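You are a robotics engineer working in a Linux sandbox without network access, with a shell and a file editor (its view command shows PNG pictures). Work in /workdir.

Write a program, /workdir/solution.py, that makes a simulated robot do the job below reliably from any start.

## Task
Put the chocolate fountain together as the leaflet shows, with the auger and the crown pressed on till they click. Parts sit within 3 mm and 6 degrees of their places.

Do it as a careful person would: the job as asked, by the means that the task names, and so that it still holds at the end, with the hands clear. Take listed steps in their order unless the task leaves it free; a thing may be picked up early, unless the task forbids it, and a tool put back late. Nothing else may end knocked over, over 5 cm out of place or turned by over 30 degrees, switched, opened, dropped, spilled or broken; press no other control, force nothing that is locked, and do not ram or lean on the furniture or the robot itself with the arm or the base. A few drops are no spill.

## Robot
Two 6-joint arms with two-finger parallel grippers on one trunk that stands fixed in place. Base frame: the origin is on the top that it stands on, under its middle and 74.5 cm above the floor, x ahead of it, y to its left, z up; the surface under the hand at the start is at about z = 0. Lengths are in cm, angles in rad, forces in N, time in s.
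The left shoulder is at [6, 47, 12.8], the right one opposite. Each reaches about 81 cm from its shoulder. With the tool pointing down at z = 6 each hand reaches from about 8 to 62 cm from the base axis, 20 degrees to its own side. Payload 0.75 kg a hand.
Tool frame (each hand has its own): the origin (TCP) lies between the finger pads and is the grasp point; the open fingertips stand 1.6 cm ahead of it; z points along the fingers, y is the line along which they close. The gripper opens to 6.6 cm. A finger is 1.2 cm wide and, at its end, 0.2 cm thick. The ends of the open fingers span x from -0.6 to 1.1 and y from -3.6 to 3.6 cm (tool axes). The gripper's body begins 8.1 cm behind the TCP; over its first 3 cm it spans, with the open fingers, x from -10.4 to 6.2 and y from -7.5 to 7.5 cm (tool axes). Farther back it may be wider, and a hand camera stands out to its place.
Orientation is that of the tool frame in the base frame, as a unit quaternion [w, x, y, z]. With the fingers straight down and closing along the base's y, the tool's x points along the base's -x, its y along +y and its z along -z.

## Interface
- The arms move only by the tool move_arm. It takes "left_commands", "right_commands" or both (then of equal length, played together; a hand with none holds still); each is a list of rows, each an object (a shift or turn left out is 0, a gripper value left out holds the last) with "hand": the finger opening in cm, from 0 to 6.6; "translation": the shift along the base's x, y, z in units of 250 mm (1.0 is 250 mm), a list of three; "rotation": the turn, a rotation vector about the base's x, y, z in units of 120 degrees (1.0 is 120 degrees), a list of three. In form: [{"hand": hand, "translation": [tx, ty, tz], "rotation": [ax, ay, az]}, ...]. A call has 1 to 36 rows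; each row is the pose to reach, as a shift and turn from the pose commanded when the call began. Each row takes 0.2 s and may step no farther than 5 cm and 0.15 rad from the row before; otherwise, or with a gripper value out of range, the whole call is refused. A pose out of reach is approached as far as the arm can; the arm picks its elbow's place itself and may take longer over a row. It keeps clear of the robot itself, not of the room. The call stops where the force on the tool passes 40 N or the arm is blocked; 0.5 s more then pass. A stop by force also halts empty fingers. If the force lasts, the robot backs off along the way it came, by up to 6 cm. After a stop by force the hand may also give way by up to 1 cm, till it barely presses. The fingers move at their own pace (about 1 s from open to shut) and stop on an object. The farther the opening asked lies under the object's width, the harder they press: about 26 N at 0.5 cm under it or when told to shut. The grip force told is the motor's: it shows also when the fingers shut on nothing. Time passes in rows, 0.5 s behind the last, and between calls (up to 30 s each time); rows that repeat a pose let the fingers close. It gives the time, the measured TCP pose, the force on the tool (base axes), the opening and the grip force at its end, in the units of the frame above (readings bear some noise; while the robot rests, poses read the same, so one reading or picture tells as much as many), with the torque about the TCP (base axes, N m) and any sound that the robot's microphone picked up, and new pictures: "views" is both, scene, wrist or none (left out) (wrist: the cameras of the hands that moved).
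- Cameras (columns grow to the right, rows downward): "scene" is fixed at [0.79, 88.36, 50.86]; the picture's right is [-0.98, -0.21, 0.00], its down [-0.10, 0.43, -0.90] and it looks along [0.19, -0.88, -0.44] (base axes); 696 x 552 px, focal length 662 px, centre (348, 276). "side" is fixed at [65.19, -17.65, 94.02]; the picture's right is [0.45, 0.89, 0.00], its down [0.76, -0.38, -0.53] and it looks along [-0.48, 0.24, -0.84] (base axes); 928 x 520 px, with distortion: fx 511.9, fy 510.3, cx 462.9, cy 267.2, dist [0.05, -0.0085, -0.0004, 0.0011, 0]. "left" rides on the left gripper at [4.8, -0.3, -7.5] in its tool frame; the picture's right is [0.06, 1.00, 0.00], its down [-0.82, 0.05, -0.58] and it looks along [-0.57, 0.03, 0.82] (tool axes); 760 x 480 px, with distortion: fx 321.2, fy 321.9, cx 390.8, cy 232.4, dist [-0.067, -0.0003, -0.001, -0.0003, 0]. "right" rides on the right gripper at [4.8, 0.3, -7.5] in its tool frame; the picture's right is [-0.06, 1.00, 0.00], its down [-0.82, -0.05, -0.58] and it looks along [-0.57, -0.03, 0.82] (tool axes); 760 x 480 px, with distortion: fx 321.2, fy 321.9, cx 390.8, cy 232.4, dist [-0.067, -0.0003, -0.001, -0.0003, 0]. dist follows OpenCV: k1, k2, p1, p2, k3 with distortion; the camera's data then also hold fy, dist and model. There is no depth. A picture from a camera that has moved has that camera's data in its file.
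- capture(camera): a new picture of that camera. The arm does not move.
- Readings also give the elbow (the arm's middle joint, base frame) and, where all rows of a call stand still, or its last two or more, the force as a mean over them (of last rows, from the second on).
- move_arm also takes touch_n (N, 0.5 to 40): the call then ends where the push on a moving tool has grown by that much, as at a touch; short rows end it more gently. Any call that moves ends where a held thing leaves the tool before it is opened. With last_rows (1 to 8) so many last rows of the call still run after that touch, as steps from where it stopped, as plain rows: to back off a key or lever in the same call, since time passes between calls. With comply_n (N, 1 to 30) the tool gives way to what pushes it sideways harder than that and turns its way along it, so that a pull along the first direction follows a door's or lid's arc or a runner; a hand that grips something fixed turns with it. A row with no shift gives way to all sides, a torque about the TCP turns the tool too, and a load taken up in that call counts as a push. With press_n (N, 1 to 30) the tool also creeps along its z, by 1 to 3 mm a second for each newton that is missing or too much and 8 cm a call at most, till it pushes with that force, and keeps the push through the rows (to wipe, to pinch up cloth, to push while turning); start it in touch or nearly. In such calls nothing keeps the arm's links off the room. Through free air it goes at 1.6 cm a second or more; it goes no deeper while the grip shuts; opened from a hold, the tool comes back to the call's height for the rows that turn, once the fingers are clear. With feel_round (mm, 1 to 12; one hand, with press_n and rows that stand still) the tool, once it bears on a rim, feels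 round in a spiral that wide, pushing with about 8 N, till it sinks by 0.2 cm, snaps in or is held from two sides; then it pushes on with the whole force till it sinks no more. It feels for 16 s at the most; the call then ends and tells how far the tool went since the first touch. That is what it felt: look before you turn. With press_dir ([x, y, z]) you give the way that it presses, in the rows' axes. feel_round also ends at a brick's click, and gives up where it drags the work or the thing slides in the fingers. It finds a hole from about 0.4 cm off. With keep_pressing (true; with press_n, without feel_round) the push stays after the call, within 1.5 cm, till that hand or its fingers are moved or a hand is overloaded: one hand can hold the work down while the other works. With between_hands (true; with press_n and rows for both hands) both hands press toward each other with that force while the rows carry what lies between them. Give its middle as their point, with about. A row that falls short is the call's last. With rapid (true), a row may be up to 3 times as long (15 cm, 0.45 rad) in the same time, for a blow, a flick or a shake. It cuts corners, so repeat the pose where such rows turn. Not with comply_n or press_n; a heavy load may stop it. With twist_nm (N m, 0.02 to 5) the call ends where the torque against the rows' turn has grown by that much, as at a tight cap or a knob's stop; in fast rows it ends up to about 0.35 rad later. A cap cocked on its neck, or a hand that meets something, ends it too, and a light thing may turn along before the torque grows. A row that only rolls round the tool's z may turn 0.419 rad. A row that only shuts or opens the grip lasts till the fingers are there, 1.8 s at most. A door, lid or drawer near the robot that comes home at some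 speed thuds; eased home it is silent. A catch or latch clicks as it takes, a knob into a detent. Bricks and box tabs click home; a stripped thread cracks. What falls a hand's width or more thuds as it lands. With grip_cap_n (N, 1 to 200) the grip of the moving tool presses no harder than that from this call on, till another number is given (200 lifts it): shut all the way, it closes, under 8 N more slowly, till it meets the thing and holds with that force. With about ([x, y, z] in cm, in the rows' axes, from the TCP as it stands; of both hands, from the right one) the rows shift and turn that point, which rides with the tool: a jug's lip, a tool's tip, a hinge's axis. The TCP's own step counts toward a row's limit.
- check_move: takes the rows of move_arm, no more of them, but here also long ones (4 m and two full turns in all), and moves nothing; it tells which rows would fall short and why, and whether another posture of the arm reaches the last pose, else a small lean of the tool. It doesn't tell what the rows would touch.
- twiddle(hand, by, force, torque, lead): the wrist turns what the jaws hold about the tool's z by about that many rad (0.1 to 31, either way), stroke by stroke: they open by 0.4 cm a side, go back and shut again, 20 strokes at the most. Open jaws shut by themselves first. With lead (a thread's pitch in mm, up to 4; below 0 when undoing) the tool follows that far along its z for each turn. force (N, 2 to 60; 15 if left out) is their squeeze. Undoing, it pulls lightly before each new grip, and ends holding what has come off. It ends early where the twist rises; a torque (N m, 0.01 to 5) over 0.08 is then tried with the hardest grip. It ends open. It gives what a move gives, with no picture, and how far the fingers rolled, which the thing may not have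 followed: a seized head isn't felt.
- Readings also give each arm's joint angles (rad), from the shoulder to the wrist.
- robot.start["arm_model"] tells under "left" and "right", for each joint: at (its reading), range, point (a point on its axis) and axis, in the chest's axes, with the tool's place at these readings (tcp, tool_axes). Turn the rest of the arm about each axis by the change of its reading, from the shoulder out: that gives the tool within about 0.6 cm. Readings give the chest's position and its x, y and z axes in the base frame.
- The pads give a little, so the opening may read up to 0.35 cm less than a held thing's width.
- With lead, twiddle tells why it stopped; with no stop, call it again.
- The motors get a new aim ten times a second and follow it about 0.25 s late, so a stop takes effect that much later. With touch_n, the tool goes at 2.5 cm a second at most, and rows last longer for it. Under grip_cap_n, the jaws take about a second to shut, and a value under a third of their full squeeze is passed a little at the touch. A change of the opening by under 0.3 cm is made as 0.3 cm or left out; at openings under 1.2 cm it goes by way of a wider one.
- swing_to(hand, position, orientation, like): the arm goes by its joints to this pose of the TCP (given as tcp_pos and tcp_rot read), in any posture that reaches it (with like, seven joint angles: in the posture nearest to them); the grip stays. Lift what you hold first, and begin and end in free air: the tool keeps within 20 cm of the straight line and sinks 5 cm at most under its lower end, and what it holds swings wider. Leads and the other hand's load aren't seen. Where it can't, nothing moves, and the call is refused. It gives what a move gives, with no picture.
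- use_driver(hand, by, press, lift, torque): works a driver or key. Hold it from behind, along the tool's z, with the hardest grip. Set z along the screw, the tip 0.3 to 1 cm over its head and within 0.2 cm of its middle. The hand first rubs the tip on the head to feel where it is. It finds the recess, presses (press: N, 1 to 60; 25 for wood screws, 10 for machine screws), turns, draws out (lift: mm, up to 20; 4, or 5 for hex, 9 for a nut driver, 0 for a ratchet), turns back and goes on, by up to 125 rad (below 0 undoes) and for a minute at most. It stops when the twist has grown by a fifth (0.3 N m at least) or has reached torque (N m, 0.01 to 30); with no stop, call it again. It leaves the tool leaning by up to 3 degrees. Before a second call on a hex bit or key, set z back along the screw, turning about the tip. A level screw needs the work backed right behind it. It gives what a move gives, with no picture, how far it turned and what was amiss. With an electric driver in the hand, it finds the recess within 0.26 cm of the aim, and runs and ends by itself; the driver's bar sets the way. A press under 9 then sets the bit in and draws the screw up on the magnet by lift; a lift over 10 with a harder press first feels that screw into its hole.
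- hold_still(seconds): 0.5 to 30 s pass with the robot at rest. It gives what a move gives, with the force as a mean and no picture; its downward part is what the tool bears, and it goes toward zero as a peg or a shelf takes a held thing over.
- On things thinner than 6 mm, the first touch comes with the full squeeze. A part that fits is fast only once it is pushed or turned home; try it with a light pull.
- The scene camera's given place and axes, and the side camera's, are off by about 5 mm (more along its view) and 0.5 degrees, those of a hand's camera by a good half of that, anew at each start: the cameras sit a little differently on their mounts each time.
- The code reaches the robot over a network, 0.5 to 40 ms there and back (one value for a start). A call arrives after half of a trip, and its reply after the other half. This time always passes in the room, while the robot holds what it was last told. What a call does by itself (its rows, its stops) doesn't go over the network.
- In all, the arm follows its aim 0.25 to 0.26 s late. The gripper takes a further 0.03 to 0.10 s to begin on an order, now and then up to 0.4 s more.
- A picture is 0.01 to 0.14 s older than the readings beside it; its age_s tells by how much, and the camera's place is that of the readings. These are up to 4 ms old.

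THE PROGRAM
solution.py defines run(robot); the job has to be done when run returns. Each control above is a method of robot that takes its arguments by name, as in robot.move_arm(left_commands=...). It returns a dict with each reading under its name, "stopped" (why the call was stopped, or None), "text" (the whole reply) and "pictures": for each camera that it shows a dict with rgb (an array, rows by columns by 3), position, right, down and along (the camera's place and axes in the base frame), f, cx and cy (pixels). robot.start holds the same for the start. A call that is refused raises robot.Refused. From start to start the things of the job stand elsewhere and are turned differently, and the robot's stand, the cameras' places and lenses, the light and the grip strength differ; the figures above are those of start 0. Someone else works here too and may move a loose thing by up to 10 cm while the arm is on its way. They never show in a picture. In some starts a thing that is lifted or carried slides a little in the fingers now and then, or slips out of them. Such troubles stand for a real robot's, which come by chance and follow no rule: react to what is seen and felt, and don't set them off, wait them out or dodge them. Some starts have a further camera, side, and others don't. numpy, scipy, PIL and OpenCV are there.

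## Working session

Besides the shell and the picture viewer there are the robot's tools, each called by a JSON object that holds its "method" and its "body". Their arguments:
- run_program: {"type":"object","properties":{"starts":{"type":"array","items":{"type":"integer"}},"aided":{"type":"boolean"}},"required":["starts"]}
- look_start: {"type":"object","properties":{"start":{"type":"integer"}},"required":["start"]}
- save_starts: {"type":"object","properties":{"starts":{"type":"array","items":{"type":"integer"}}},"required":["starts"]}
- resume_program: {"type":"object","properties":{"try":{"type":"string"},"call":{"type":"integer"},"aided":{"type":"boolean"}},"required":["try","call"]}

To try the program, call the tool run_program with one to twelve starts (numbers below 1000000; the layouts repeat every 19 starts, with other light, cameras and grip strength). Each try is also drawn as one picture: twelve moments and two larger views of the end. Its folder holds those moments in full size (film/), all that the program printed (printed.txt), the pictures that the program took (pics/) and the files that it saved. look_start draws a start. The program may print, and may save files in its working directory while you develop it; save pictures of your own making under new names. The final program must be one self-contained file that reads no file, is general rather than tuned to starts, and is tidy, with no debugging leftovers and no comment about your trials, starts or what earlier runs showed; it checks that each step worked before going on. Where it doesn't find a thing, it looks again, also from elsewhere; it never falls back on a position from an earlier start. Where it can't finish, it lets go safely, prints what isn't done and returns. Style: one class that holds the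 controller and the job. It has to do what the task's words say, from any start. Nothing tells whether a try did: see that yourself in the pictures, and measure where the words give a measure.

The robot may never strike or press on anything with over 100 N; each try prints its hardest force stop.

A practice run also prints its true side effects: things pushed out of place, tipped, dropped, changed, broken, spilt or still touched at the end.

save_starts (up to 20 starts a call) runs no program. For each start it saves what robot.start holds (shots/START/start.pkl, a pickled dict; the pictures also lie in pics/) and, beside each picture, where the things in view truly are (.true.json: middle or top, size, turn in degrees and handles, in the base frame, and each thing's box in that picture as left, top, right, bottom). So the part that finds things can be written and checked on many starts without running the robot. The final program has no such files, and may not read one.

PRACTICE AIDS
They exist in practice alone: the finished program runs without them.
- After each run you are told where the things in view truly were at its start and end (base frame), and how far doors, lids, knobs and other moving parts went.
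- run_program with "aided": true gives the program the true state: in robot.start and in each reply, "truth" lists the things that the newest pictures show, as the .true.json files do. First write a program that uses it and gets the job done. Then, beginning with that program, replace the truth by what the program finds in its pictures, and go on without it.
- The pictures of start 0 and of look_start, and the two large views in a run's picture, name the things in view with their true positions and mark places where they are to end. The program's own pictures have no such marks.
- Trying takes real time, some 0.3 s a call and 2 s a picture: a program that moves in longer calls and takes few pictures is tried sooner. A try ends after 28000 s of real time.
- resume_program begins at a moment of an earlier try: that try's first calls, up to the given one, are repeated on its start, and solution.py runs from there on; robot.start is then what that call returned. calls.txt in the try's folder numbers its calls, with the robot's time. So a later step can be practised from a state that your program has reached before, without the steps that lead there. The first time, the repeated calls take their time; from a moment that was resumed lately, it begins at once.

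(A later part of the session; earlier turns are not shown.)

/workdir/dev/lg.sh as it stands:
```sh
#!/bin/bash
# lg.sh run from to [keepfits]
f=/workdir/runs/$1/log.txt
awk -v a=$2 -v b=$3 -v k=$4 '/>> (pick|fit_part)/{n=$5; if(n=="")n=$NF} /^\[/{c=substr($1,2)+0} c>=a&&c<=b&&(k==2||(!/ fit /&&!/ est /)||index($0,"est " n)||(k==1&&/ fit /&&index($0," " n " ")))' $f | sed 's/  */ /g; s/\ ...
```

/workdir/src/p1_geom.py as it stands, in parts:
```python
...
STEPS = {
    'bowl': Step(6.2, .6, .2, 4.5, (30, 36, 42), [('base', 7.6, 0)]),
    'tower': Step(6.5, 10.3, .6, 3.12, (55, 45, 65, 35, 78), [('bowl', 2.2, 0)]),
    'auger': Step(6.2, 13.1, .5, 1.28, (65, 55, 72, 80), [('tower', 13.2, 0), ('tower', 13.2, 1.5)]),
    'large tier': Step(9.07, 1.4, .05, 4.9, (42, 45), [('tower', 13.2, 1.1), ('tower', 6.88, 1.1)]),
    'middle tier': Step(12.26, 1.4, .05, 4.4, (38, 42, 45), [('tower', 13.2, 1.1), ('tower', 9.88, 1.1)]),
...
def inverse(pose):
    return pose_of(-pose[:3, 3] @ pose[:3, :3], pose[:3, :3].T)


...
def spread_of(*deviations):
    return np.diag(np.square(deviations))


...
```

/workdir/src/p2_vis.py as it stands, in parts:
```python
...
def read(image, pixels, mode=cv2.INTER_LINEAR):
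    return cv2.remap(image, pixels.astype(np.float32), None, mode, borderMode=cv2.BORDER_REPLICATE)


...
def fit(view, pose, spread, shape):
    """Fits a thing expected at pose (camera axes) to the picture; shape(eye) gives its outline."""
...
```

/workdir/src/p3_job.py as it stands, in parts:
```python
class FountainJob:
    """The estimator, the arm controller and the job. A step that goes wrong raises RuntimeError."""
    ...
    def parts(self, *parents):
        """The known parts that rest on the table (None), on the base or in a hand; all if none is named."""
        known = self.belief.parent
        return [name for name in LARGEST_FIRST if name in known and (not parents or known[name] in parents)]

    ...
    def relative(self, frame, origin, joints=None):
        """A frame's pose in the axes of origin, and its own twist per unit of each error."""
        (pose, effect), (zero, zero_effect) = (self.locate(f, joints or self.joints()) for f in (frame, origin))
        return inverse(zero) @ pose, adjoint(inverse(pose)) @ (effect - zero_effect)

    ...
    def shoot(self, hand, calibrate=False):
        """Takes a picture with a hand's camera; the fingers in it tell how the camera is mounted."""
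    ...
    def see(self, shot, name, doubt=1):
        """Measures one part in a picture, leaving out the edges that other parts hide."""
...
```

```bash
cd /workdir; for r in runs/013* runs/014*; do echo $r; grep -E "grip [lr]" $r/log.txt | awk '{printf "%s %s->%s(%s) | ", $1, substr($5,1,4), $6, $7} END {print ""}'; done; sed -n 150,160p runs/014_start0/calls.txt | cut -c1-300; cat dev/sh.py
```

```text
runs/013_start1
[49 3.3->4.42(29.3) | [66 6.0->6.01(0.0) | [68 6.6->6.6(0.1) | [81 1.92->3.01(28.3) | [103 4.62->4.6(0.0) | [105 6.6->6.6(0.1) | [118 0.08->1.15(30.1) | [155 2.78->2.77(0.0) | [157 6.6->6.58(0.1) | [164 0.0->0.0(20.5) | [176 6.6->6.55(0.0) | [191 3.7->4.8(29.4) | [213 6.4->6.4(0.1) | [215 6.6->6.4(0.0) | [227 3.2->4.28(28.0) | [249 5.9->5.87(0.1) | [251 6.6->6.57(0.1) | [262 2.71->3.83(29.9) | [281 5.42->5.43(0.0) | [283 6.6->6.6(0.0) | [304 4.1->5.29(29.1) | [322 6.8->6.58(0.1) | [324 6.6->6.58(0.0) | [325 6.6->6.55(0.1) | [329 6.6->6.58(0.0) | [375 4.1->5.08(28.2) | [391 6.8->6.6(0.1) | [393 6.6->6.6(0.2) | [400 4.6->4.6(0.1) | [412 6.6->6.6(0.0) | [415 6.6->6.55(0.1) | [419 6.6->6.6(0.1) | 
runs/013_start11
[45 3.3->4.44(31.9) | [71 6.0->6.04(0.1) | [73 6.6->6.6(0.1) | [86 1.92->3.01(31.6) | [103 4.62->4.62(0.1) | [105 6.6->6.6(0.0) | [128 0.08->1.15(32.9) | [156 2.78->2.75(0.1) | [158 6.6->6.55(0.0) | [169 0.0->0.0(25.7) | [181 6.6->6.55(0.1) | [195 3.7->4.75(30.5) | [217 6.4->6.36(0.1) | [219 6.6->6.36(0.0) | [238 3.2->4.29(30.8) | [271 5.9->5.88(0.1) | [273 6.6->6.58(0.1) | [287 2.71->3.78(31.0) | [303 5.42->5.42(0.0) | [305 6.6->6.6(0.0) | [318 6.6->6.55(0.1) | [322 6.6->6.6(0.0) | [367 4.1->5.07(29.7) | [385 6.8->6.55(0.1) | [387 6.6->6.55(0.0) | [394 4.6->4.56(0.2) | [405 6.6->6.55(0.0) | [408 6.6->6.55(0.1) | [412 6.6->6.55(0.1) | 
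runs/014_start0
[46 3.3->4.44(25.5) | [66 6.0->6.02(0.0) | [68 6.6->6.61(0.0) | [82 1.92->3.01(25.1) | [104 4.62->4.62(0.1) | [106 6.6->6.61(0.0) | [122 0.08->1.15(25.6) | [154 2.78->2.06(0.1) | [156 6.6->2.1(0.0) | [161 6.6->2.1(0.1) | [165 6.6->6.61(0.1) | [185 0.08->3.01(25.3) | [186 6.6->6.61(0.1) | [190 6.6->6.61(0.0) | 
runs/014_start2
[46 3.3->4.42(29.3) | [62 6.0->6.0(0.0) | [64 6.6->6.59(0.0) | [76 1.92->3.01(28.2) | [101 4.62->4.61(0.0) | [103 6.6->6.59(0.1) | [114 0.08->1.14(29.9) | [159 2.78->2.08(0.0) | [161 6.6->2.11(0.0) | [166 6.6->2.11(0.1) | [169 6.6->6.59(0.0) | 
runs/014_start4
[51 3.3->4.41(31.5) | [75 6.0->6.0(0.1) | [77 6.6->6.61(0.0) | [89 1.92->3.0(32.4) | [107 4.62->4.64(0.1) | [109 6.6->6.61(0.0) | [123 0.08->1.18(33.1) | [144 2.78->2.09(0.0) | [146 6.6->6.57(0.1) | [156 0.0->0.0(24.8) | [167 6.6->6.61(0.0) | [178 3.7->4.83(31.7) | [199 6.4->6.38(0.1) | [201 6.6->6.42(0.0) | [211 6.6->6.61(0.1) | [215 6.6->6.42(0.0) | [257 3.2->4.29(31.6) | [279 5.9->5.93(0.1) | [281 6.6->6.61(0.1) | [297 2.71->3.84(31.7) | [319 5.42->5.4(0.0) | [321 6.6->6.61(0.0) | [331 4.1->5.21(30.5) | [346 6.8->6.57(0.1) | [348 6.6->6.57(0.1) | [359 4.6->4.6(0.0) | [373 6.6->6.57(0.0) | [376 6.6->6.61(0.1) | [380 6.6->6.57(0.0) | 
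runs/014_start5
[46 3.3->4.45(24.9) | [63 6.0->6.04(0.0) | [65 6.6->6.59(0.0) | [78 1.92->3.0(24.8) | [96 4.62->4.6(0.0) | [98 6.6->6.59(0.0) | [111 0.08->1.13(25.7) | [132 6.6->6.59(0.1) | [135 6.6->6.59(0.0) | 
runs/014_start6
[44 3.3->4.42(30.3) | [68 6.0->5.98(0.1) | [70 6.6->6.58(0.1) | [84 1.92->3.04(29.4) | [100 4.62->4.64(0.0) | [102 6.6->6.59(0.1) | [115 0.08->1.15(30.2) | [156 2.78->2.75(0.1) | [158 6.6->6.59(0.1) | [165 0.0->0.0(22.8) | [175 6.6->6.59(0.1) | [189 3.7->4.77(28.1) | [215 6.4->6.38(0.0) | [217 6.6->6.38(0.1) | [231 3.2->4.26(28.2) | [253 5.9->5.86(0.1) | [255 6.6->6.56(0.0) | [270 2.71->3.81(29.5) | [289 5.42->5.42(0.0) | [291 6.6->6.59(0.1) | [307 4.1->5.22(28.6) | [327 6.8->6.59(0.0) | [329 6.6->6.59(0.0) | [339 4.6->4.61(0.1) | [349 6.6->6.59(0.0) | [352 6.6->6.59(0.1) | [356 6.6->6.59(0.0) | 
runs/014_start7
[48 3.3->4.43(32.5) | [65 6.0->6.02(0.0) | [67 6.6->6.6(0.2) | [78 1.92->3.0(31.1) | [103 4.62->4.6(0.0) | [105 6.6->6.6(0.1) | [120 0.08->1.14(32.6) | [162 2.78->2.76(0.1) | [164 6.6->6.55(0.1) | [172 0.0->0.0(25.6) | [184 6.6->6.55(0.1) | [198 3.7->3.67(0.1) | [199 6.6->6.55(0.1) | [203 6.6->6.54(0.2) | [244 3.7->4.81(32.3) | [266 6.4->6.42(0.1) | [268 6.6->6.42(0.0) | [282 3.2->4.3(31.9) | [309 5.9->5.9(0.1) | [311 6.6->6.6(0.1) | [321 2.71->3.81(30.1) | [336 5.42->5.41(0.1) | [338 6.6->6.6(0.1) | [351 4.1->5.21(32.1) | [369 6.8->6.6(0.0) | [371 6.6->6.6(0.1) | [378 4.6->4.6(0.1) | [389 6.6->6.6(0.0) | [392 6.6->6.55(0.1) | [396 6.6->6.6(0.0) | 
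runs/014_start8
[48 3.3->4.38(32.2) | [70 6.0->5.97(0.0) | [72 6.6->6.58(0.0) | [86 1.92->3.02(31.4) | [103 4.62->4.61(0.0) | [105 6.6->6.61(0.1) | [120 0.08->1.16(33.5) | [169 2.78->2.09(0.0) | [171 6.6->2.12(0.1) | [174 6.6->2.12(0.0) | [178 6.6->6.61(0.0) | [196 0.08->3.02(31.6) | [197 6.6->6.58(0.0) | [201 6.6->6.61(0.1) | 
runs/014_start9
[46 3.3->4.41(32.7) | [75 6.0->6.01(0.0) | [77 6.6->6.59(0.1) | [88 1.92->3.04(31.8) | [104 4.62->4.64(0.1) | [106 6.6->6.59(0.0) | [116 0.08->1.13(33.0) | [150 2.78->2.11(0.0) | [152 6.6->6.55(0.1) | [160 0.0->0.0(26.0) | [170 6.6->6.55(0.0) | [184 3.7->4.8(31.0) | [209 6.4->6.4(0.2) | [211 6.6->6.4(0.1) | [224 3.2->4.29(32.5) | [248 5.9->5.89(0.0) | [250 6.6->6.59(0.0) | [263 2.71->3.78(32.0) | [279 5.42->5.38(0.1) | [281 6.6->6.59(0.1) | [295 4.1->5.26(32.7) | [310 6.8->6.55(0.1) | [312 6.6->6.55(0.1) | [319 4.6->4.56(0.0) | [329 6.6->6.55(0.1) | [332 6.6->6.55(0.2) | [336 6.6->6.55(0.1) | 
150 274.0 s capture
151 280.1 s move_arm
152 280.1 s capture
153 280.4 s capture
154 287.0 s move_arm
155 288.9 s move_arm
156 295.2 s move_arm
157 295.2 s capture
158 295.5 s capture
159 295.8 s capture
160 295.9 s capture
from core import *
import sys
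# sh.py run cols scale n...   (n:x0,y0,x1,y1 crops)
D=pickle.load(open(f'../runs/{sys.argv[1]}/log.pkl','rb')); ims=[]; cols=int(sys.argv[2]); sc=float(sys.argv[3])
for a in sys.argv[4:]:
    n,*box=a.split(':'); raw=n.endswith('r'); n=int(n.rstrip('r'))
    s=min(D['shots'],key=lambda s:abs(s['n']-n)); p=dict(s['pic']); p['rgb']=cv2.imdecode(p['rgb'],1)
    v=make_view(p); v.free[:]=1; im=show(v,[] if raw else [f[2][::2] for f in s['fits'].values() if f[0]],sc)
    for f in s['fits'].values():
        if not f[0] and not raw:
            for q in f[2][::2]: cv2.circle(im,tuple(((q+.5)*sc).astype(int)),1,(255,0,255),-1)
    if box: x0,y0,x1,y1=[int(float(x)*sc) for x in box[0].split(',')]; im=im[y0:y1,x0:x1]
    ims.append(lab(im,f"{s['n']} {s['hand']}"))
mont(ims,cols,'../v/a.png')
```

```bash
cd /workdir/dev; python3 sh.py 014_start0 2 1 152 153 157 158
```

```text
(no output)
```

View /workdir/v/a.png

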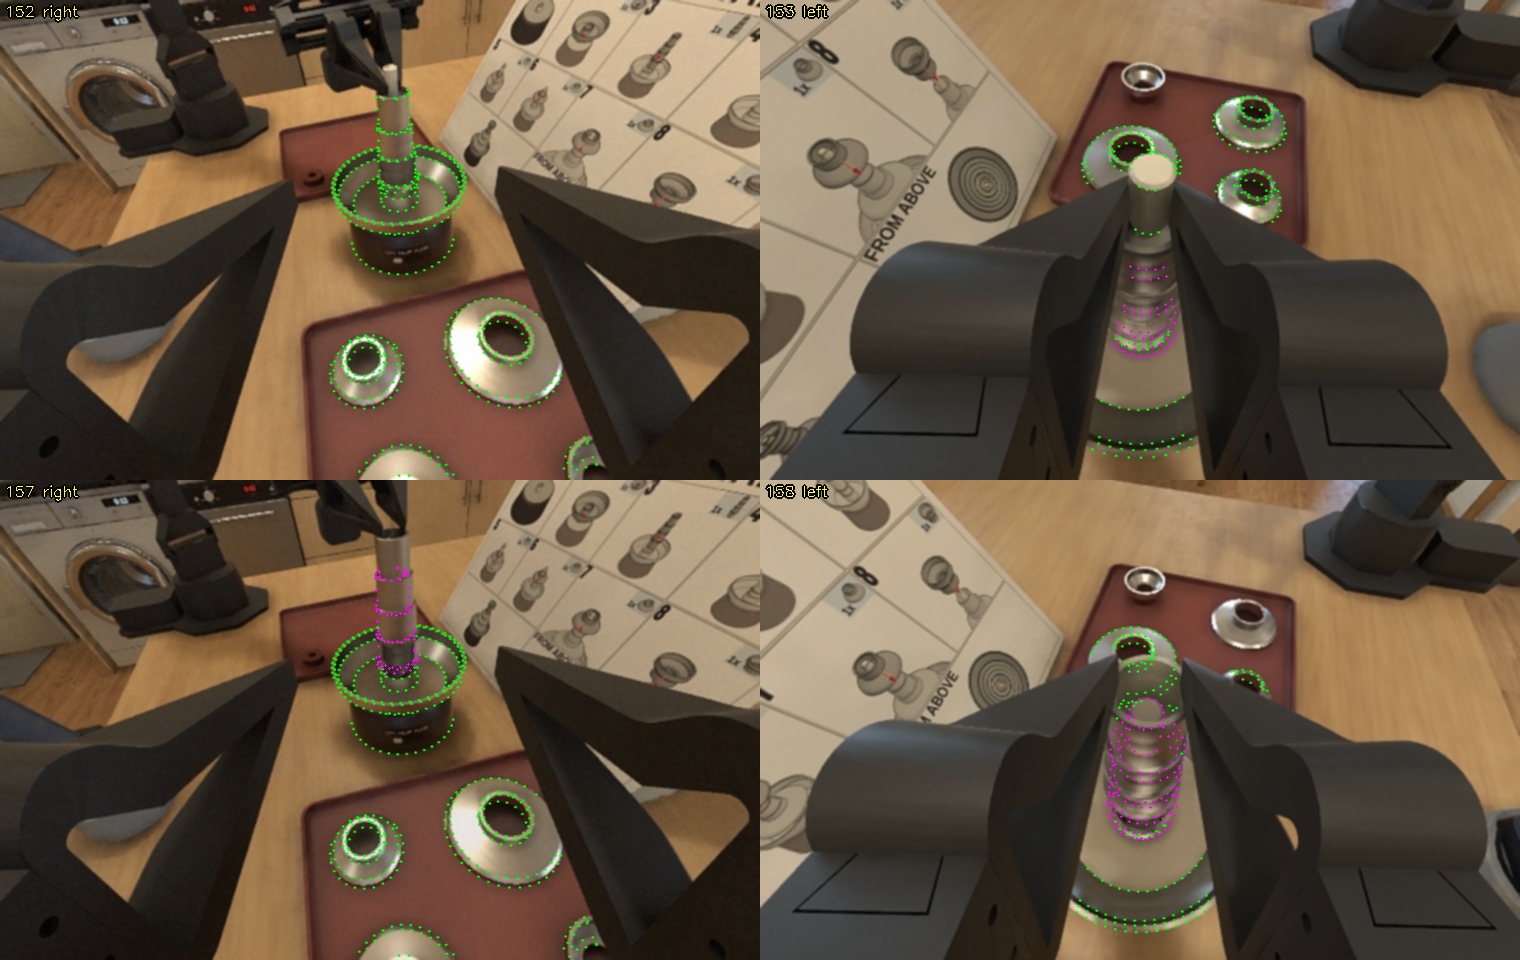

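```bash
ls -la /workdir/v/a.png; ls /workdir/runs/014_start0/film
```

```text
-rw-r--r-- 1 agent agent 1659417 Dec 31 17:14 /workdir/v/a.png
00_0s.png
01_30s.png
02_52s.png
03_73s.png
04_127s.png
05_152s.png
06_186s.png
07_228s.png
08_274s.png
09_321s.png
10_387s.png
11_450s.png
```

```bash
cd /workdir/dev; python3 sh.py 014_start5 4 2 123:290,100,480,480 126:290,100,480,480 126r:290,100,480,480 128:290,0,480,380; cat core.py | head -60; cat ../src/ed.py; cat u5.py; cat slide.py
```

```text
exec(open('/workdir/src/p1_geom.py').read()+open('/workdir/src/p2_vis.py').read())
import pickle,time
from mont import *
np.set_printoptions(precision=2,suppress=True,linewidth=200)
TN={'base':'chocolate fountain base','bowl':'fountain bowl','tower':'fountain tower','crown':'fountain crown'}
MOUNT={'left':from_twist(np.array([4.77,-.28,-7.46,-.4902,-.4614,1.4592])),'right':from_twist(np.array([4.76,.31,-7.46,-.4686,-.4978,1.5745]))}
def show(view,sets,scale=1):
    im=(view.image-25).clip(0,255).astype(np.uint8); im[view.free==0,2]//=2; im[view.free==0,2]+=100
    im=cv2.resize(im,None,fx=scale,fy=scale,interpolation=cv2.INTER_CUBIC)
    for e in sets:
        for p in e: cv2.circle(im,tuple((((p+.5)*scale-.5)*16).round().astype(int)),11,(0,255,0),-1,cv2.LINE_AA,4)
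    return im
def reading(last,h):
    q=last[h+'_tcp_rot']; return pose_of(last[h+'_tcp_pos'],Rotation.from_quat([*q[1:],q[0]]).as_matrix())
def prep(e):
    h=e['cam']; w=e['last'][h+'_gripper_width']; v=make_view(e['pic']); T=inverse(MOUNT[h]); A=adjoint(MOUNT[h]); C=A@np.diag([.25,.25,.4]+[.006]*3)**2@A.T
    f=fit(v,T,C,lambda eye:finger_outline(w)); T=T@from_twist(f.twist)
    return make_view(e['pic'],[apply(T,p) for H in FINGER_HULLS for p in both_fingers(H,w)]),reading(e['last'],h)@inverse(T),f
class F:
    def __init__(s,p): s.p='/workdir/src/'+p; s.t=open(s.p).read()
    def rep(s,a,b):
        assert s.t.count(a)==1,(s.t.count(a),a); s.t=s.t.replace(a,b); open(s.p,'w').write(s.t)
    def between(s,a,b,new):
        i=s.t.index(a); k=s.t.index(b,i) if b else len(s.t); s.t=s.t[:i]+new+s.t[k:]; open(s.p,'w').write(s.t)
G,V,J,D=F('p1_geom.py'),F('p2_vis.py'),F('p3_job.py'),F('dbg.py')
import sys; sys.path.insert(0,'/workdir')
from solution import *
class R:
    Refused=Exception
    def capture(s,camera): return {'pictures':{camera:s.e['pic']},'truth':list(s.e['truth'].values())}
for s in sys.argv[1:]:
    L=pickle.load(open(f'../runs/006_start{s}/log.pkl','rb'))['pics']; r=R(); r.start=L[0]['last']; j=Dbg(r); j.out=open('/dev/null','w')
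    shots=[]
    for e in L:
        if e['cam'] in HANDS:
            j.quiet=1; r.e=e; j.note(e['last']); shots.append(j.shoot(e['cam'],True))
    t=time.process_time(); M={n:j.identify(n,shots) for n in LARGEST_FIRST}
    print(s,len(shots),round(time.process_time()-t),end=' ')
    for n in j.parts(): print(n[:5],f'{M[n]:.2f}',(j.pose(n)[:3,3]-[*j.robot.truth[n]['centre'][:2],j.robot.truth[n]['foot_top_z'][0]]).round(1),end='; ')
    print(flush=True)
from core import *
import sys
for run in sys.argv[1:]:
    D=pickle.load(open(f'../runs/{run}/log.pkl','rb')); H={}
    for s in D['shots']:
        for k,p in s['belief'].parent.items():
            if k in SECTIONS and p in HANDS:
                T=inverse(s['belief'].local[k]); H.setdefault(k,[]).append((round(apply(T,FINGER_HULLS[0][1])[2],1),round(180-np.degrees(tilt(T)))))
    for k,v in H.items():
        o=[v[0]]
        for x in v:
            if abs(x[0]-o[-1][0])>.15 or abs(x[1]-o[-1][1])>2: o.append(x)
        print(run,k,' '.join(f'{a}/{b}' for a,b in o))
```

View /workdir/v/a.png

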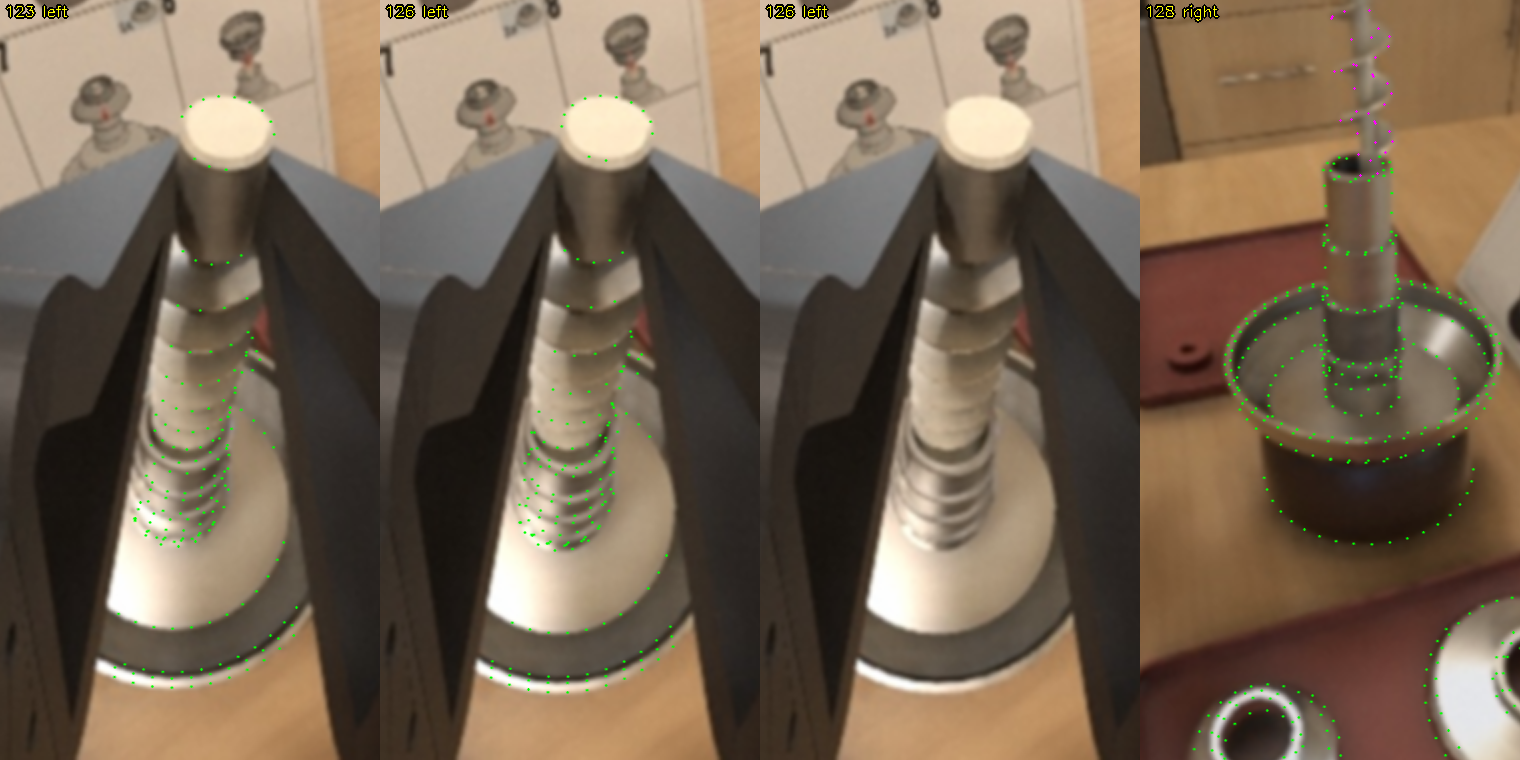

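```bash
cd /workdir/dev; nproc; cat > rp.py <<'EOF'
# replay logged shots with the belief of that time
import sys,pickle,os
os.environ['OMP_NUM_THREADS']='1'; os.environ['OPENBLAS_NUM_THREADS']='1'
exec(''.join(open('/workdir/src/'+f).read() for f in ('p1_geom.py','p2_vis.py','p3_job.py','dbg.py')))
cv2.setNumThreads(1)
class R:
    Refused=Exception
    def capture(s,camera):
        p=dict(s.e['pic']); p['rgb']=cv2.imdecode(p['rgb'],1); return {'pictures':{camera:p}}
def load(run):
    D=pickle.load(open(f'/workdir/runs/{run}/log.pkl','rb')); r=R(); r.start=D['shots'][0]['reply']; return D,r,FountainJob(r)
def at(j,r,e):
    r.e=e; j.reply=e['reply']; j.belief=deepcopy(e['belief'])
    if 'todo' in e: j.todo=list(e['todo'])
    else: j.todo=[n for n in STEPS if not(j.belief.parent.get(n)=='base' and j.belief.spread[j.slot[n],j.slot[n]][2,2]<.031**2)]
    return j.shoot(e['hand'])
EOF
cat > sur.py <<'EOF'
from rp import *
for run in sys.argv[1:]:
    D,r,j=load(run); N=0
    for e in D['shots']:
        shot=at(j,r,e)
        def measure(shot,name,shape,slack=0,least=.2):
            pose,effect=j.relative(name,shot.camera,shot.joints); b=j.belief; S=b.spread.copy()
            n=fit(shot.view,pose,effect@S@effect.T+1e-10*np.eye(6),shape)
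            wide=effect@(S+slack)@effect.T+1e-10*np.eye(6)
            f=FountainJob.measure(j,shot,name,shape,slack,least)
            if f.count:
                noise=np.linalg.inv(f.information+1e-3*np.eye(6)); s=f.twist+noise@np.linalg.solve(wide,f.twist); sight=.003*np.r_[inverse(pose)[:3,3],0,0,0]
                noise+=spread_of(.02,.02,.02,.004,.004,.004)+np.outer(sight,sight); c=s@np.linalg.solve(effect@S@effect.T+noise,s)
                if (c>18 and f.quality>.2) or (not f.good and n.quality>.2): print(run,e['n'],e['hand'][0],name,b.parent[name],f'chi {c:.0f} qw {f.quality:.2f} qn {n.quality:.2f} n {f.count}',f.twist*[1,1,1,57,57,57],f.good,flush=True)
            return f
        j.measure=measure
        for n in j.parts():
            if np.linalg.norm(j.pose(n,shot.camera)[:3,3])<45: j.see(shot,n)
EOF
time (ls ../runs | grep -E "^01[34]" | xargs -P 8 -n 1 python3 sur.py > /tmp/sur.txt); sort -k1,1 -k2,2n /tmp/sur.txt | wc -l;  sort -k1,1 -k2,2n /tmp/sur.txt | grep True | sed 's/  */ /g'; python3 slide.py $(ls ../runs | grep -E "^01[34]")
```

```text
2
210
013_start1 154 l middle tier None chi 36 qw 0.30 qn 0.29 n 137 [-0.04 -0.08 0.03 -0.24 0.08 0.01] True
013_start1 159 l large tier None chi 43 qw 0.22 qn 0.29 n 108 [ 0.03 -0.04 -0.01 0.03 0.18 0. ] True
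013_start1 285 r middle tier base chi 77 qw 0.36 qn 0.31 n 143 [-0.3 -0.13 0.02 -0.04 0.05 -0. ] True
013_start1 285 r tower base chi 30 qw 0.40 qn 0.18 n 154 [-0.07 0.32 0.01 -0.02 -0. -0. ] True
013_start1 306 r crown right chi 31 qw 0.42 qn 0.07 n 530 [ 0.63 -0.23 0.01 0.75 0.35 -0. ] True
013_start1 315 r crown right chi 39 qw 0.38 qn 0.28 n 546 [ 0.2 0.2 0.01 6.14 -5.66 0.19] True
013_start1 398 r middle tier base chi 23 qw 0.29 qn 0.36 n 118 [ 0.16 0.04 -0.01 0. -0.02 0. ] True
013_start1 402 r crown base chi 211 qw 0.47 qn 0.07 n 451 [ 0.57 -0.13 0.03 0. -0.14 -0. ] True
013_start1 402 r small tier base chi 296 qw 0.23 qn 0.26 n 108 [-0.52 -0.24 0.01 -0.01 -0. -0. ] True
013_start1 414 r crown base chi 101 qw 0.48 qn 0.12 n 445 [ 0.47 -0.14 -0.07 0.16 0.31 0. ] True
013_start1 414 r small tier base chi 248 qw 0.26 qn 0.28 n 109 [-0.48 -0.23 0.02 0. 0.01 -0. ] True
013_start11 66 r bowl left chi 46 qw 0.36 qn 0.26 n 252 [-0.23 0.01 -0. 0.53 8.92 0.02] True
013_start11 69 r bowl left chi 23 qw 0.34 qn 0.33 n 253 [-0.19 0.01 0.02 0.26 6.42 -0.03] True
013_start11 396 r crown base chi 186 qw 0.44 qn 0.09 n 432 [ 0.08 0.58 0.02 0.13 0.01 -0. ] True
013_start11 396 r small tier base chi 303 qw 0.32 qn 0.27 n 110 [ 0.1 -0.58 0.01 0.01 -0. 0. ] True
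014_start0 182 l auger base chi 33 qw 0.37 qn 0.21 n 69 [ 0.12 0.06 -0.56 0.41 0.14 -4.52] True
014_start2 164 l large tier None chi 22 qw 0.30 qn 0.21 n 166 [ 0.21 -0.03 0.01 -0.12 -0.14 0. ] True
014_start4 172 r crown None chi 32 qw 0.42 qn 0.41 n 261 [ 0.06 0.39 -0.03 0.16 0.1 0.01] True
014_start4 172 r large tier None chi 60 qw 0.42 qn 0.17 n 377 [0.08 0.39 0.06 0.57 0.03 0.01] True
014_start4 172 r middle tier None chi 35 qw 0.37 qn 0.36 n 121 [ 0.06 0.41 -0.02 0. 0.05 -0. ] True
014_start4 232 r crown None chi 36 qw 0.43 qn 0.43 n 149 [ 0.11 -0.42 0. -0.03 -0.03 -0.02] True
014_start4 262 r small tier None chi 22 qw 0.31 qn 0.31 n 115 [-0.08 -0.3 0.01 -0.05 0.05 0.01] True
014_start4 278 r middle tier right chi 26 qw 0.40 qn 0.36 n 133 [ 0.04 0.07 0.27 1.92 -1.42 0. ] True
014_start4 283 r large tier base chi 262 qw 0.36 qn 0.27 n 114 [ 0.26 0.47 0.01 -0.01 -0.03 0. ] True
014_start4 283 r middle tier base chi 92 qw 0.37 qn 0.16 n 259 [-0.4 -0.48 -0.12 0.08 -0.27 -0. ] True
014_start4 318 r small tier right chi 36 qw 0.34 qn 0.31 n 185 [ 0.03 0.03 0.37 0.96 -0.24 0. ] True
014_start5 50 r small tier None chi 38 qw 0.22 qn 0.30 n 170 [-0.02 0.27 0.01 -0.22 0.08 -0. ] True
014_start5 72 l tower None chi 20 qw 0.34 qn 0.33 n 318 [-0.03 -0.14 -0.02 -0.27 0.18 -0. ] True
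014_start6 48 r small tier None chi 53 qw 0.22 qn 0.29 n 172 [ 0.1 0.29 0.03 -0.14 0.07 -0. ] True
014_start6 140 l auger left chi 72 qw 0.25 qn 0.23 n 126 [-0.29 -0.61 -0.2 -3.09 1.66 1.61] True
014_start6 222 r small tier None chi 73 qw 0.37 qn 0.16 n 189 [-0.06 -0.32 -0.15 -0.12 -0.13 -0. ] True
014_start6 293 r middle tier base chi 98 qw 0.29 qn 0.39 n 130 [-0.1 -0.38 0.02 -0. 0. 0. ] True
014_start6 293 r tower base chi 39 qw 0.38 qn 0.16 n 163 [-0.07 0.36 0.02 -0.02 0. 0. ] True
014_start6 341 r crown base chi 107 qw 0.47 qn 0.06 n 466 [ 0.35 0.48 0.01 0.06 -0.07 -0. ] True
014_start6 341 r small tier base chi 138 qw 0.28 qn 0.27 n 110 [ 0.05 -0.6 0.01 -0.05 0.01 0. ] True
014_start6 351 r crown base chi 68 qw 0.47 qn 0.11 n 439 [ 0.33 0.41 -0.04 0.07 0.04 0. ] True
014_start6 351 r small tier base chi 134 qw 0.25 qn 0.25 n 104 [ 0.04 -0.58 0.01 -0.05 0.01 0. ] True
014_start7 88 l tower left chi 28 qw 0.30 qn 0.23 n 336 [ 0.07 -0.06 -0.56 -0.44 -0.12 -0. ] True
014_start7 91 l tower left chi 29 qw 0.29 qn 0.27 n 336 [ 0.36 0.35 -0.11 1.78 -1.73 0.03] True
014_start7 96 l tower left chi 46 qw 0.30 qn 0.24 n 336 [ 0.55 0.49 0.04 2.57 -2.77 0.06] True
014_start7 196 r large tier None chi 107 qw 0.39 qn 0.08 n 459 [ 0.05 0.62 0.09 0.23 -0.05 -0.01] True
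014_start7 222 r crown None chi 126 qw 0.41 qn 0.19 n 135 [ 0.07 1.01 0.01 -0.05 0.04 0.03] True
014_start7 224 r small tier None chi 34 qw 0.25 qn 0.30 n 135 [-0.3 0.15 0. 0.03 -0.16 -0. ] True
014_start7 226 r small tier None chi 42 qw 0.31 qn 0.19 n 156 [ 0.29 -0.13 -0.01 0.24 0.07 -0. ] True
014_start7 240 r large tier None chi 27 qw 0.39 qn 0.38 n 487 [ 0.04 0.17 0.17 0.25 -0.18 0.02] True
014_start7 240 r small tier None chi 20 qw 0.36 qn 0.35 n 160 [ 0.06 0.2 0.06 -0.01 -0.21 0.01] True
014_start7 315 r small tier None chi 19 qw 0.37 qn 0.38 n 302 [-0.01 -0.05 0. -0.12 0.17 0. ] True
014_start7 340 r middle tier base chi 93 qw 0.31 qn 0.31 n 149 [-0.13 -0.4 0.03 0.01 -0.03 -0. ] True
014_start7 340 r tower base chi 38 qw 0.38 qn 0.20 n 145 [ 0.31 0.27 -0.01 -0. -0. -0. ] True
014_start9 247 r middle tier right chi 32 qw 0.33 qn 0.33 n 119 [ 0.06 0. 0.31 0.04 -1.62 0.01] True
014_start9 256 r small tier None chi 34 qw 0.36 qn 0.28 n 306 [ 0.09 0.29 0.03 0.29 0.17 -0.01] True
014_start9 321 r crown base chi 118 qw 0.42 qn 0.10 n 438 [ 0.2 0.54 0.02 0.06 -0. -0. ] True
014_start9 321 r small tier base chi 158 qw 0.38 qn 0.31 n 102 [ 0.13 -0.58 0.01 0. -0.01 -0. ] True
014_start9 331 r crown base chi 84 qw 0.44 qn 0.12 n 440 [ 0.19 0.51 -0.02 0.02 0.05 0. ] True
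014_start9 331 r small tier base chi 162 qw 0.35 qn 0.33 n 102 [ 0.11 -0.58 0.02 -0.02 -0. -0. ] True
013_start1 bowl 0.6/30
013_start1 tower 10.3/55
013_start1 auger 13.2/65
013_start1 large tier 1.5/42
013_start1 middle tier 1.4/38 1.2/36 1.4/38
013_start1 small tier 1.5/38
013_start1 crown 1.1/39 0.7/38 0.5/38
013_start11 bowl 0.6/30 0.6/39 0.6/45
013_start11 tower 10.4/55
013_start11 auger 13.1/65
013_start11 large tier 1.5/42
013_start11 middle tier 1.4/38 1.4/41
013_start11 small tier 1.5/38
013_start11 crown 0.4/38
014_start0 bowl 0.7/30
014_start0 tower 10.4/55
014_start0 auger 13.0/65
014_start2 bowl 0.5/30
014_start2 tower 10.3/55
014_start2 auger 13.0/65 12.8/64
014_start4 bowl 0.7/30
014_start4 tower 10.2/55
014_start4 auger 13.2/65
014_start4 large tier 1.4/42
014_start4 middle tier 1.4/38 1.4/41
014_start4 small tier 1.4/38
014_start4 crown 0.9/38
014_start5 bowl 0.6/30
014_start5 tower 10.3/55 10.1/55
014_start5 auger 13.0/65 13.3/69
014_start6 bowl 0.6/30 0.7/35 0.7/32
014_start6 tower 10.3/55 10.1/56
014_start6 auger 13.4/65 13.2/65 13.6/69 13.4/66
014_start6 large tier 1.5/42
014_start6 middle tier 1.5/38
014_start6 small tier 1.4/38
014_start6 crown 1.5/38
014_start7 bowl 0.5/30
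014_start7 tower 10.4/55 10.7/55 10.9/52 11.0/55 11.0/51 11.1/55
014_start7 auger 12.9/65
014_start7 large tier 1.5/42
014_start7 middle tier 1.4/38
014_start7 small tier 1.5/38
014_start7 crown 1.3/39
014_start8 bowl 0.5/30
014_start8 tower 10.4/55 10.2/55
014_start8 auger 13.4/66 13.2/65
014_start9 bowl 0.6/30
014_start9 tower 10.2/55
014_start9 auger 13.1/65
014_start9 large tier 1.5/42
014_start9 middle tier 1.5/38
014_start9 small tier 1.5/38
014_start9 crown 0.9/38
real	2m20.825s
user	4m26.393s
sys	0m2.207s
```

```bash
cd /workdir/dev; ./lg.sh 014_start7 187 199 1; echo; ./lg.sh 014_start6 296 309 1; echo; ./lg.sh 014_start7 341 353 1; python3 sh.py 014_start7 2 1 189 191 193 196
```

```text
[189 327.5] mv l 67 [26.71 21 25.83] off [0.04 0.06 -0.15] dq [2 1 0 8 -1 0] F [1 -1 4] w 6.55 0.0
[189 327.5] >> pick large tier
[190 334.9] mv r 34 [35.94 -21.54 11.91] off [0.04 0.1 -0.19] dq [3 6 0 6 -7 -6] F [1 -2 4] w 6.6 0.0
[191 334.9] fit r large tier q 0.41 sh 1.00 n 395 [0.01 0.04 -0.03 0.61 -0.03 0.01] 
[191 334.9] est large tier [36.28 -20.88 0.37] tilt [0.3 0 ] ERR [-0.61 0.02 -0.08] true z 0.4 tilt 0 
[192 337.2] mv r 8 [35.97 -21.74 6.32] off [0.03 -0.08 -0.07] dq [-2 1 2 7 -1 -7] F [1 1 4] w 6.6 0.1
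[193 337.2] fit r large tier q 0.03 sh 0.92 n 437 [0.03 0.12 0.01 0 0.07 0 ] BAD
[194 337.2] fit r large tier q 0.40 sh 0.79 n 383 [-2.83 0.98 0.01 0.52 0.17 0.01] 
[195 339.5] mv r 7 [34.15 -20.88 4.14] off [1.02 -0.21 1.03] dq [-18 -18 -8 36 -2 5] F [0 -6 16] w 6.58 0.1
[196 339.5] fit r large tier q 0.39 sh 0.88 n 460 [0.04 0.62 0.1 0.26 -0.03 -0 ] 
[196 339.5] est large tier [33.5 -19.22 0.51] tilt [0.4 -0.8] ERR [-0.49 0.26 0.16] true z 0.4 tilt 0 
[197 341.1] mv r 4 [34.29 -20.07 4.32] off [1.14 -0.06 1.12] dq [-16 -15 -16 9 -3 26] F [-3 -8 13] w 6.57 0.1
[198 344.4] grip r 3.7 3.67 0.1
[198 344.4] RAISE pick the fingers did not close on the large tier
[198 344.4] >> recover
[199 345.3] grip l 6.6 6.55 0.1

[296 454.0] mv r 9 [40.26 -39.71 6.17] off [-0.03 -0.17 0.17] dq [-2 -9 3 -5 -5 8] F [0 -1 4] w 6.59 0.1
[297 454.9] mv r 2 [40.39 -39.45 6.2 ] off [0.11 0.09 0.2 ] dq [2 -2 -5 -4 3 1] F [-6 1 2] w 6.59 0.0
[298 455.8] mv r 2 [40.24 -39.47 6.02] off [-0.04 0.07 0.02] dq [2 -1 0 -2 1 3] F [2 -0 4] w 6.59 0.0
[299 455.8] fit r crown q 0.50 sh 1.00 n 481 [-0 0.04 -0.02 0.23 -0.03 0 ] 
[299 455.8] est crown [40.63 -39.15 0.32] tilt [-0 -0] ERR [-0.17 -0.25 -0.13] true z 0.4 tilt 0 
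[300 457.7] mv r 6 [40.21 -39.58 2.79] off [-0.06 -0.04 0.1 ] dq [-4 -4 1 -3 5 4] F [0 -1 4] w 6.59 0.1
[301 457.7] fit r crown q 0.44 sh 0.98 n 635 [-0.02 -0 -0.01 0.19 0.03 0 ] 
[301 457.7] est crown [40.62 -39.15 0.32] tilt [-0 -0.1] ERR [-0.18 -0.25 -0.13] true z 0.4 tilt 0 
[302 458.8] mv r 2 [40.42 -39.5 2.83] off [0.15 0.06 0.14] dq [5 -2 -6 -14 -3 18] F [-6 -0 2] w 6.59 0.1
[303 459.7] mv r 2 [40.33 -39.43 2.76] off [0.05 0.11 0.06] dq [5 -2 0 6 -5 -2] F [0 -0 3] w 6.59 0.1
[304 460.7] mv r 2 [39.92 -39.53 2.48] off [-0.34 0.03 -0.22] dq [1 1 1 -32 4 15] F [-3 0 2] w 6.59 0.2
[305 461.7] mv r 2 [40.13 -39.64 2.59] off [-0.14 -0.09 -0.11] dq [-5 2 1 -8 6 6] F [-2 -1 1] w 6.59 0.2
[306 462.6] mv r 2 [40.48 -39.58 3.19] off [0.2 -0.04 0.5 ] dq [1 -15 1 8 -6 -2] F [6 -2 -4] w 6.59 0.1
[307 466.0] grip r 4.1 5.22 28.6
[307 466.0] >> carry crown
[308 467.8] mv r 6 [40.47 -39.58 6.65] off [0.1 -0.01 0.49] dq [1 -13 -4 -13 2 32] F [1 1 -6] w 5.22 28.5
[309 467.8] fit r crown q 0.41 sh 0.88 n 553 [0.08 -0.01 0.07 0.45 0.05 0 ] 
[309 467.8] est crown [40.81 -39.17 3.85] tilt [-0.1 -0.7] ERR [-0.19 -0.28 -0.1 ] true z 3.9 tilt 0 right

[341 595.8] mv r 30 [37.23 -31.69 11.66] off [0.01 -0 -0.13] dq [4 3 -1 -10 -4 8] F [-0 1 4] w 6.6 0.1
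[342 595.8] fit r crown q 0.44 sh 1.00 n 315 [-0.02 -0.05 -0.03 0.04 0.03 0 ] 
[342 595.8] est crown [37.5 -31.27 0.41] tilt [0.2 -0 ] ERR [-0.6 0.03 -0.04] true z 0.4 tilt 0 
[343 598.1] mv r 8 [37.19 -31.74 6 ] off [-0.02 -0.01 -0.09] dq [1 2 2 4 -4 -8] F [0 0 3] w 6.6 0.3
[344 598.1] fit r crown q 0.47 sh 1.00 n 456 [0.05 0.03 0 0.18 -0.02 0 ] 
[344 598.1] est crown [37.5 -31.27 0.41] tilt [0.2 -0 ] ERR [-0.6 0.03 -0.04] true z 0.4 tilt 0 
[345 599.8] mv r 5 [37.28 -31.83 2.83] off [0.06 -0.12 0.04] dq [-3 -2 3 10 -2 -14] F [1 -0 3] w 6.6 0.1
[346 600.8] mv r 2 [37.4 -31.76 2.85] off [0.19 -0.05 0.06] dq [-1 1 -7 -18 -0 12] F [-6 -1 1] w 6.6 0.0
[347 601.7] mv r 2 [37.37 -31.68 2.97] off [0.16 0.03 0.18] dq [-0 -2 -7 -16 2 18] F [6 1 -5] w 6.6 0.0
[348 602.6] mv r 2 [37.14 -31.67 2.67] off [-0.08 0.04 -0.12] dq [4 2 3 8 -6 -6] F [1 -1 2] w 6.6 0.0
[349 602.6] fit r crown q 0.44 sh 0.97 n 607 [0.04 0.02 0.05 0.21 -0.05 0 ] 
[349 602.6] est crown [37.5 -31.27 0.41] tilt [0.2 -0 ] ERR [-0.6 0.03 -0.04] true z 0.4 tilt 0 
[350 603.7] mv r 2 [37.26 -31.64 2.92] off [0.05 0.07 0.12] dq [3 -3 -0 2 -3 -2] F [0 1 -5] w 6.6 0.0
[351 606.6] grip r 4.1 5.21 32.1
[351 606.6] >> carry crown
[352 608.5] mv r 7 [37.48 -31.56 6.28] off [0.05 0.06 0.17] dq [0 -3 -4 -7 5 4] F [1 2 -6] w 5.21 32.2
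[353 608.5] fit r crown q 0.43 sh 0.86 n 517 [0.12 -0.07 0.02 0.41 -0.1 0 ] 
[353 608.5] est crown [37.67 -31.27 3.61] tilt [-0.1 -0.5] ERR [-0.63 0.02 -0.04] true z 3.6 tilt 0 right
```

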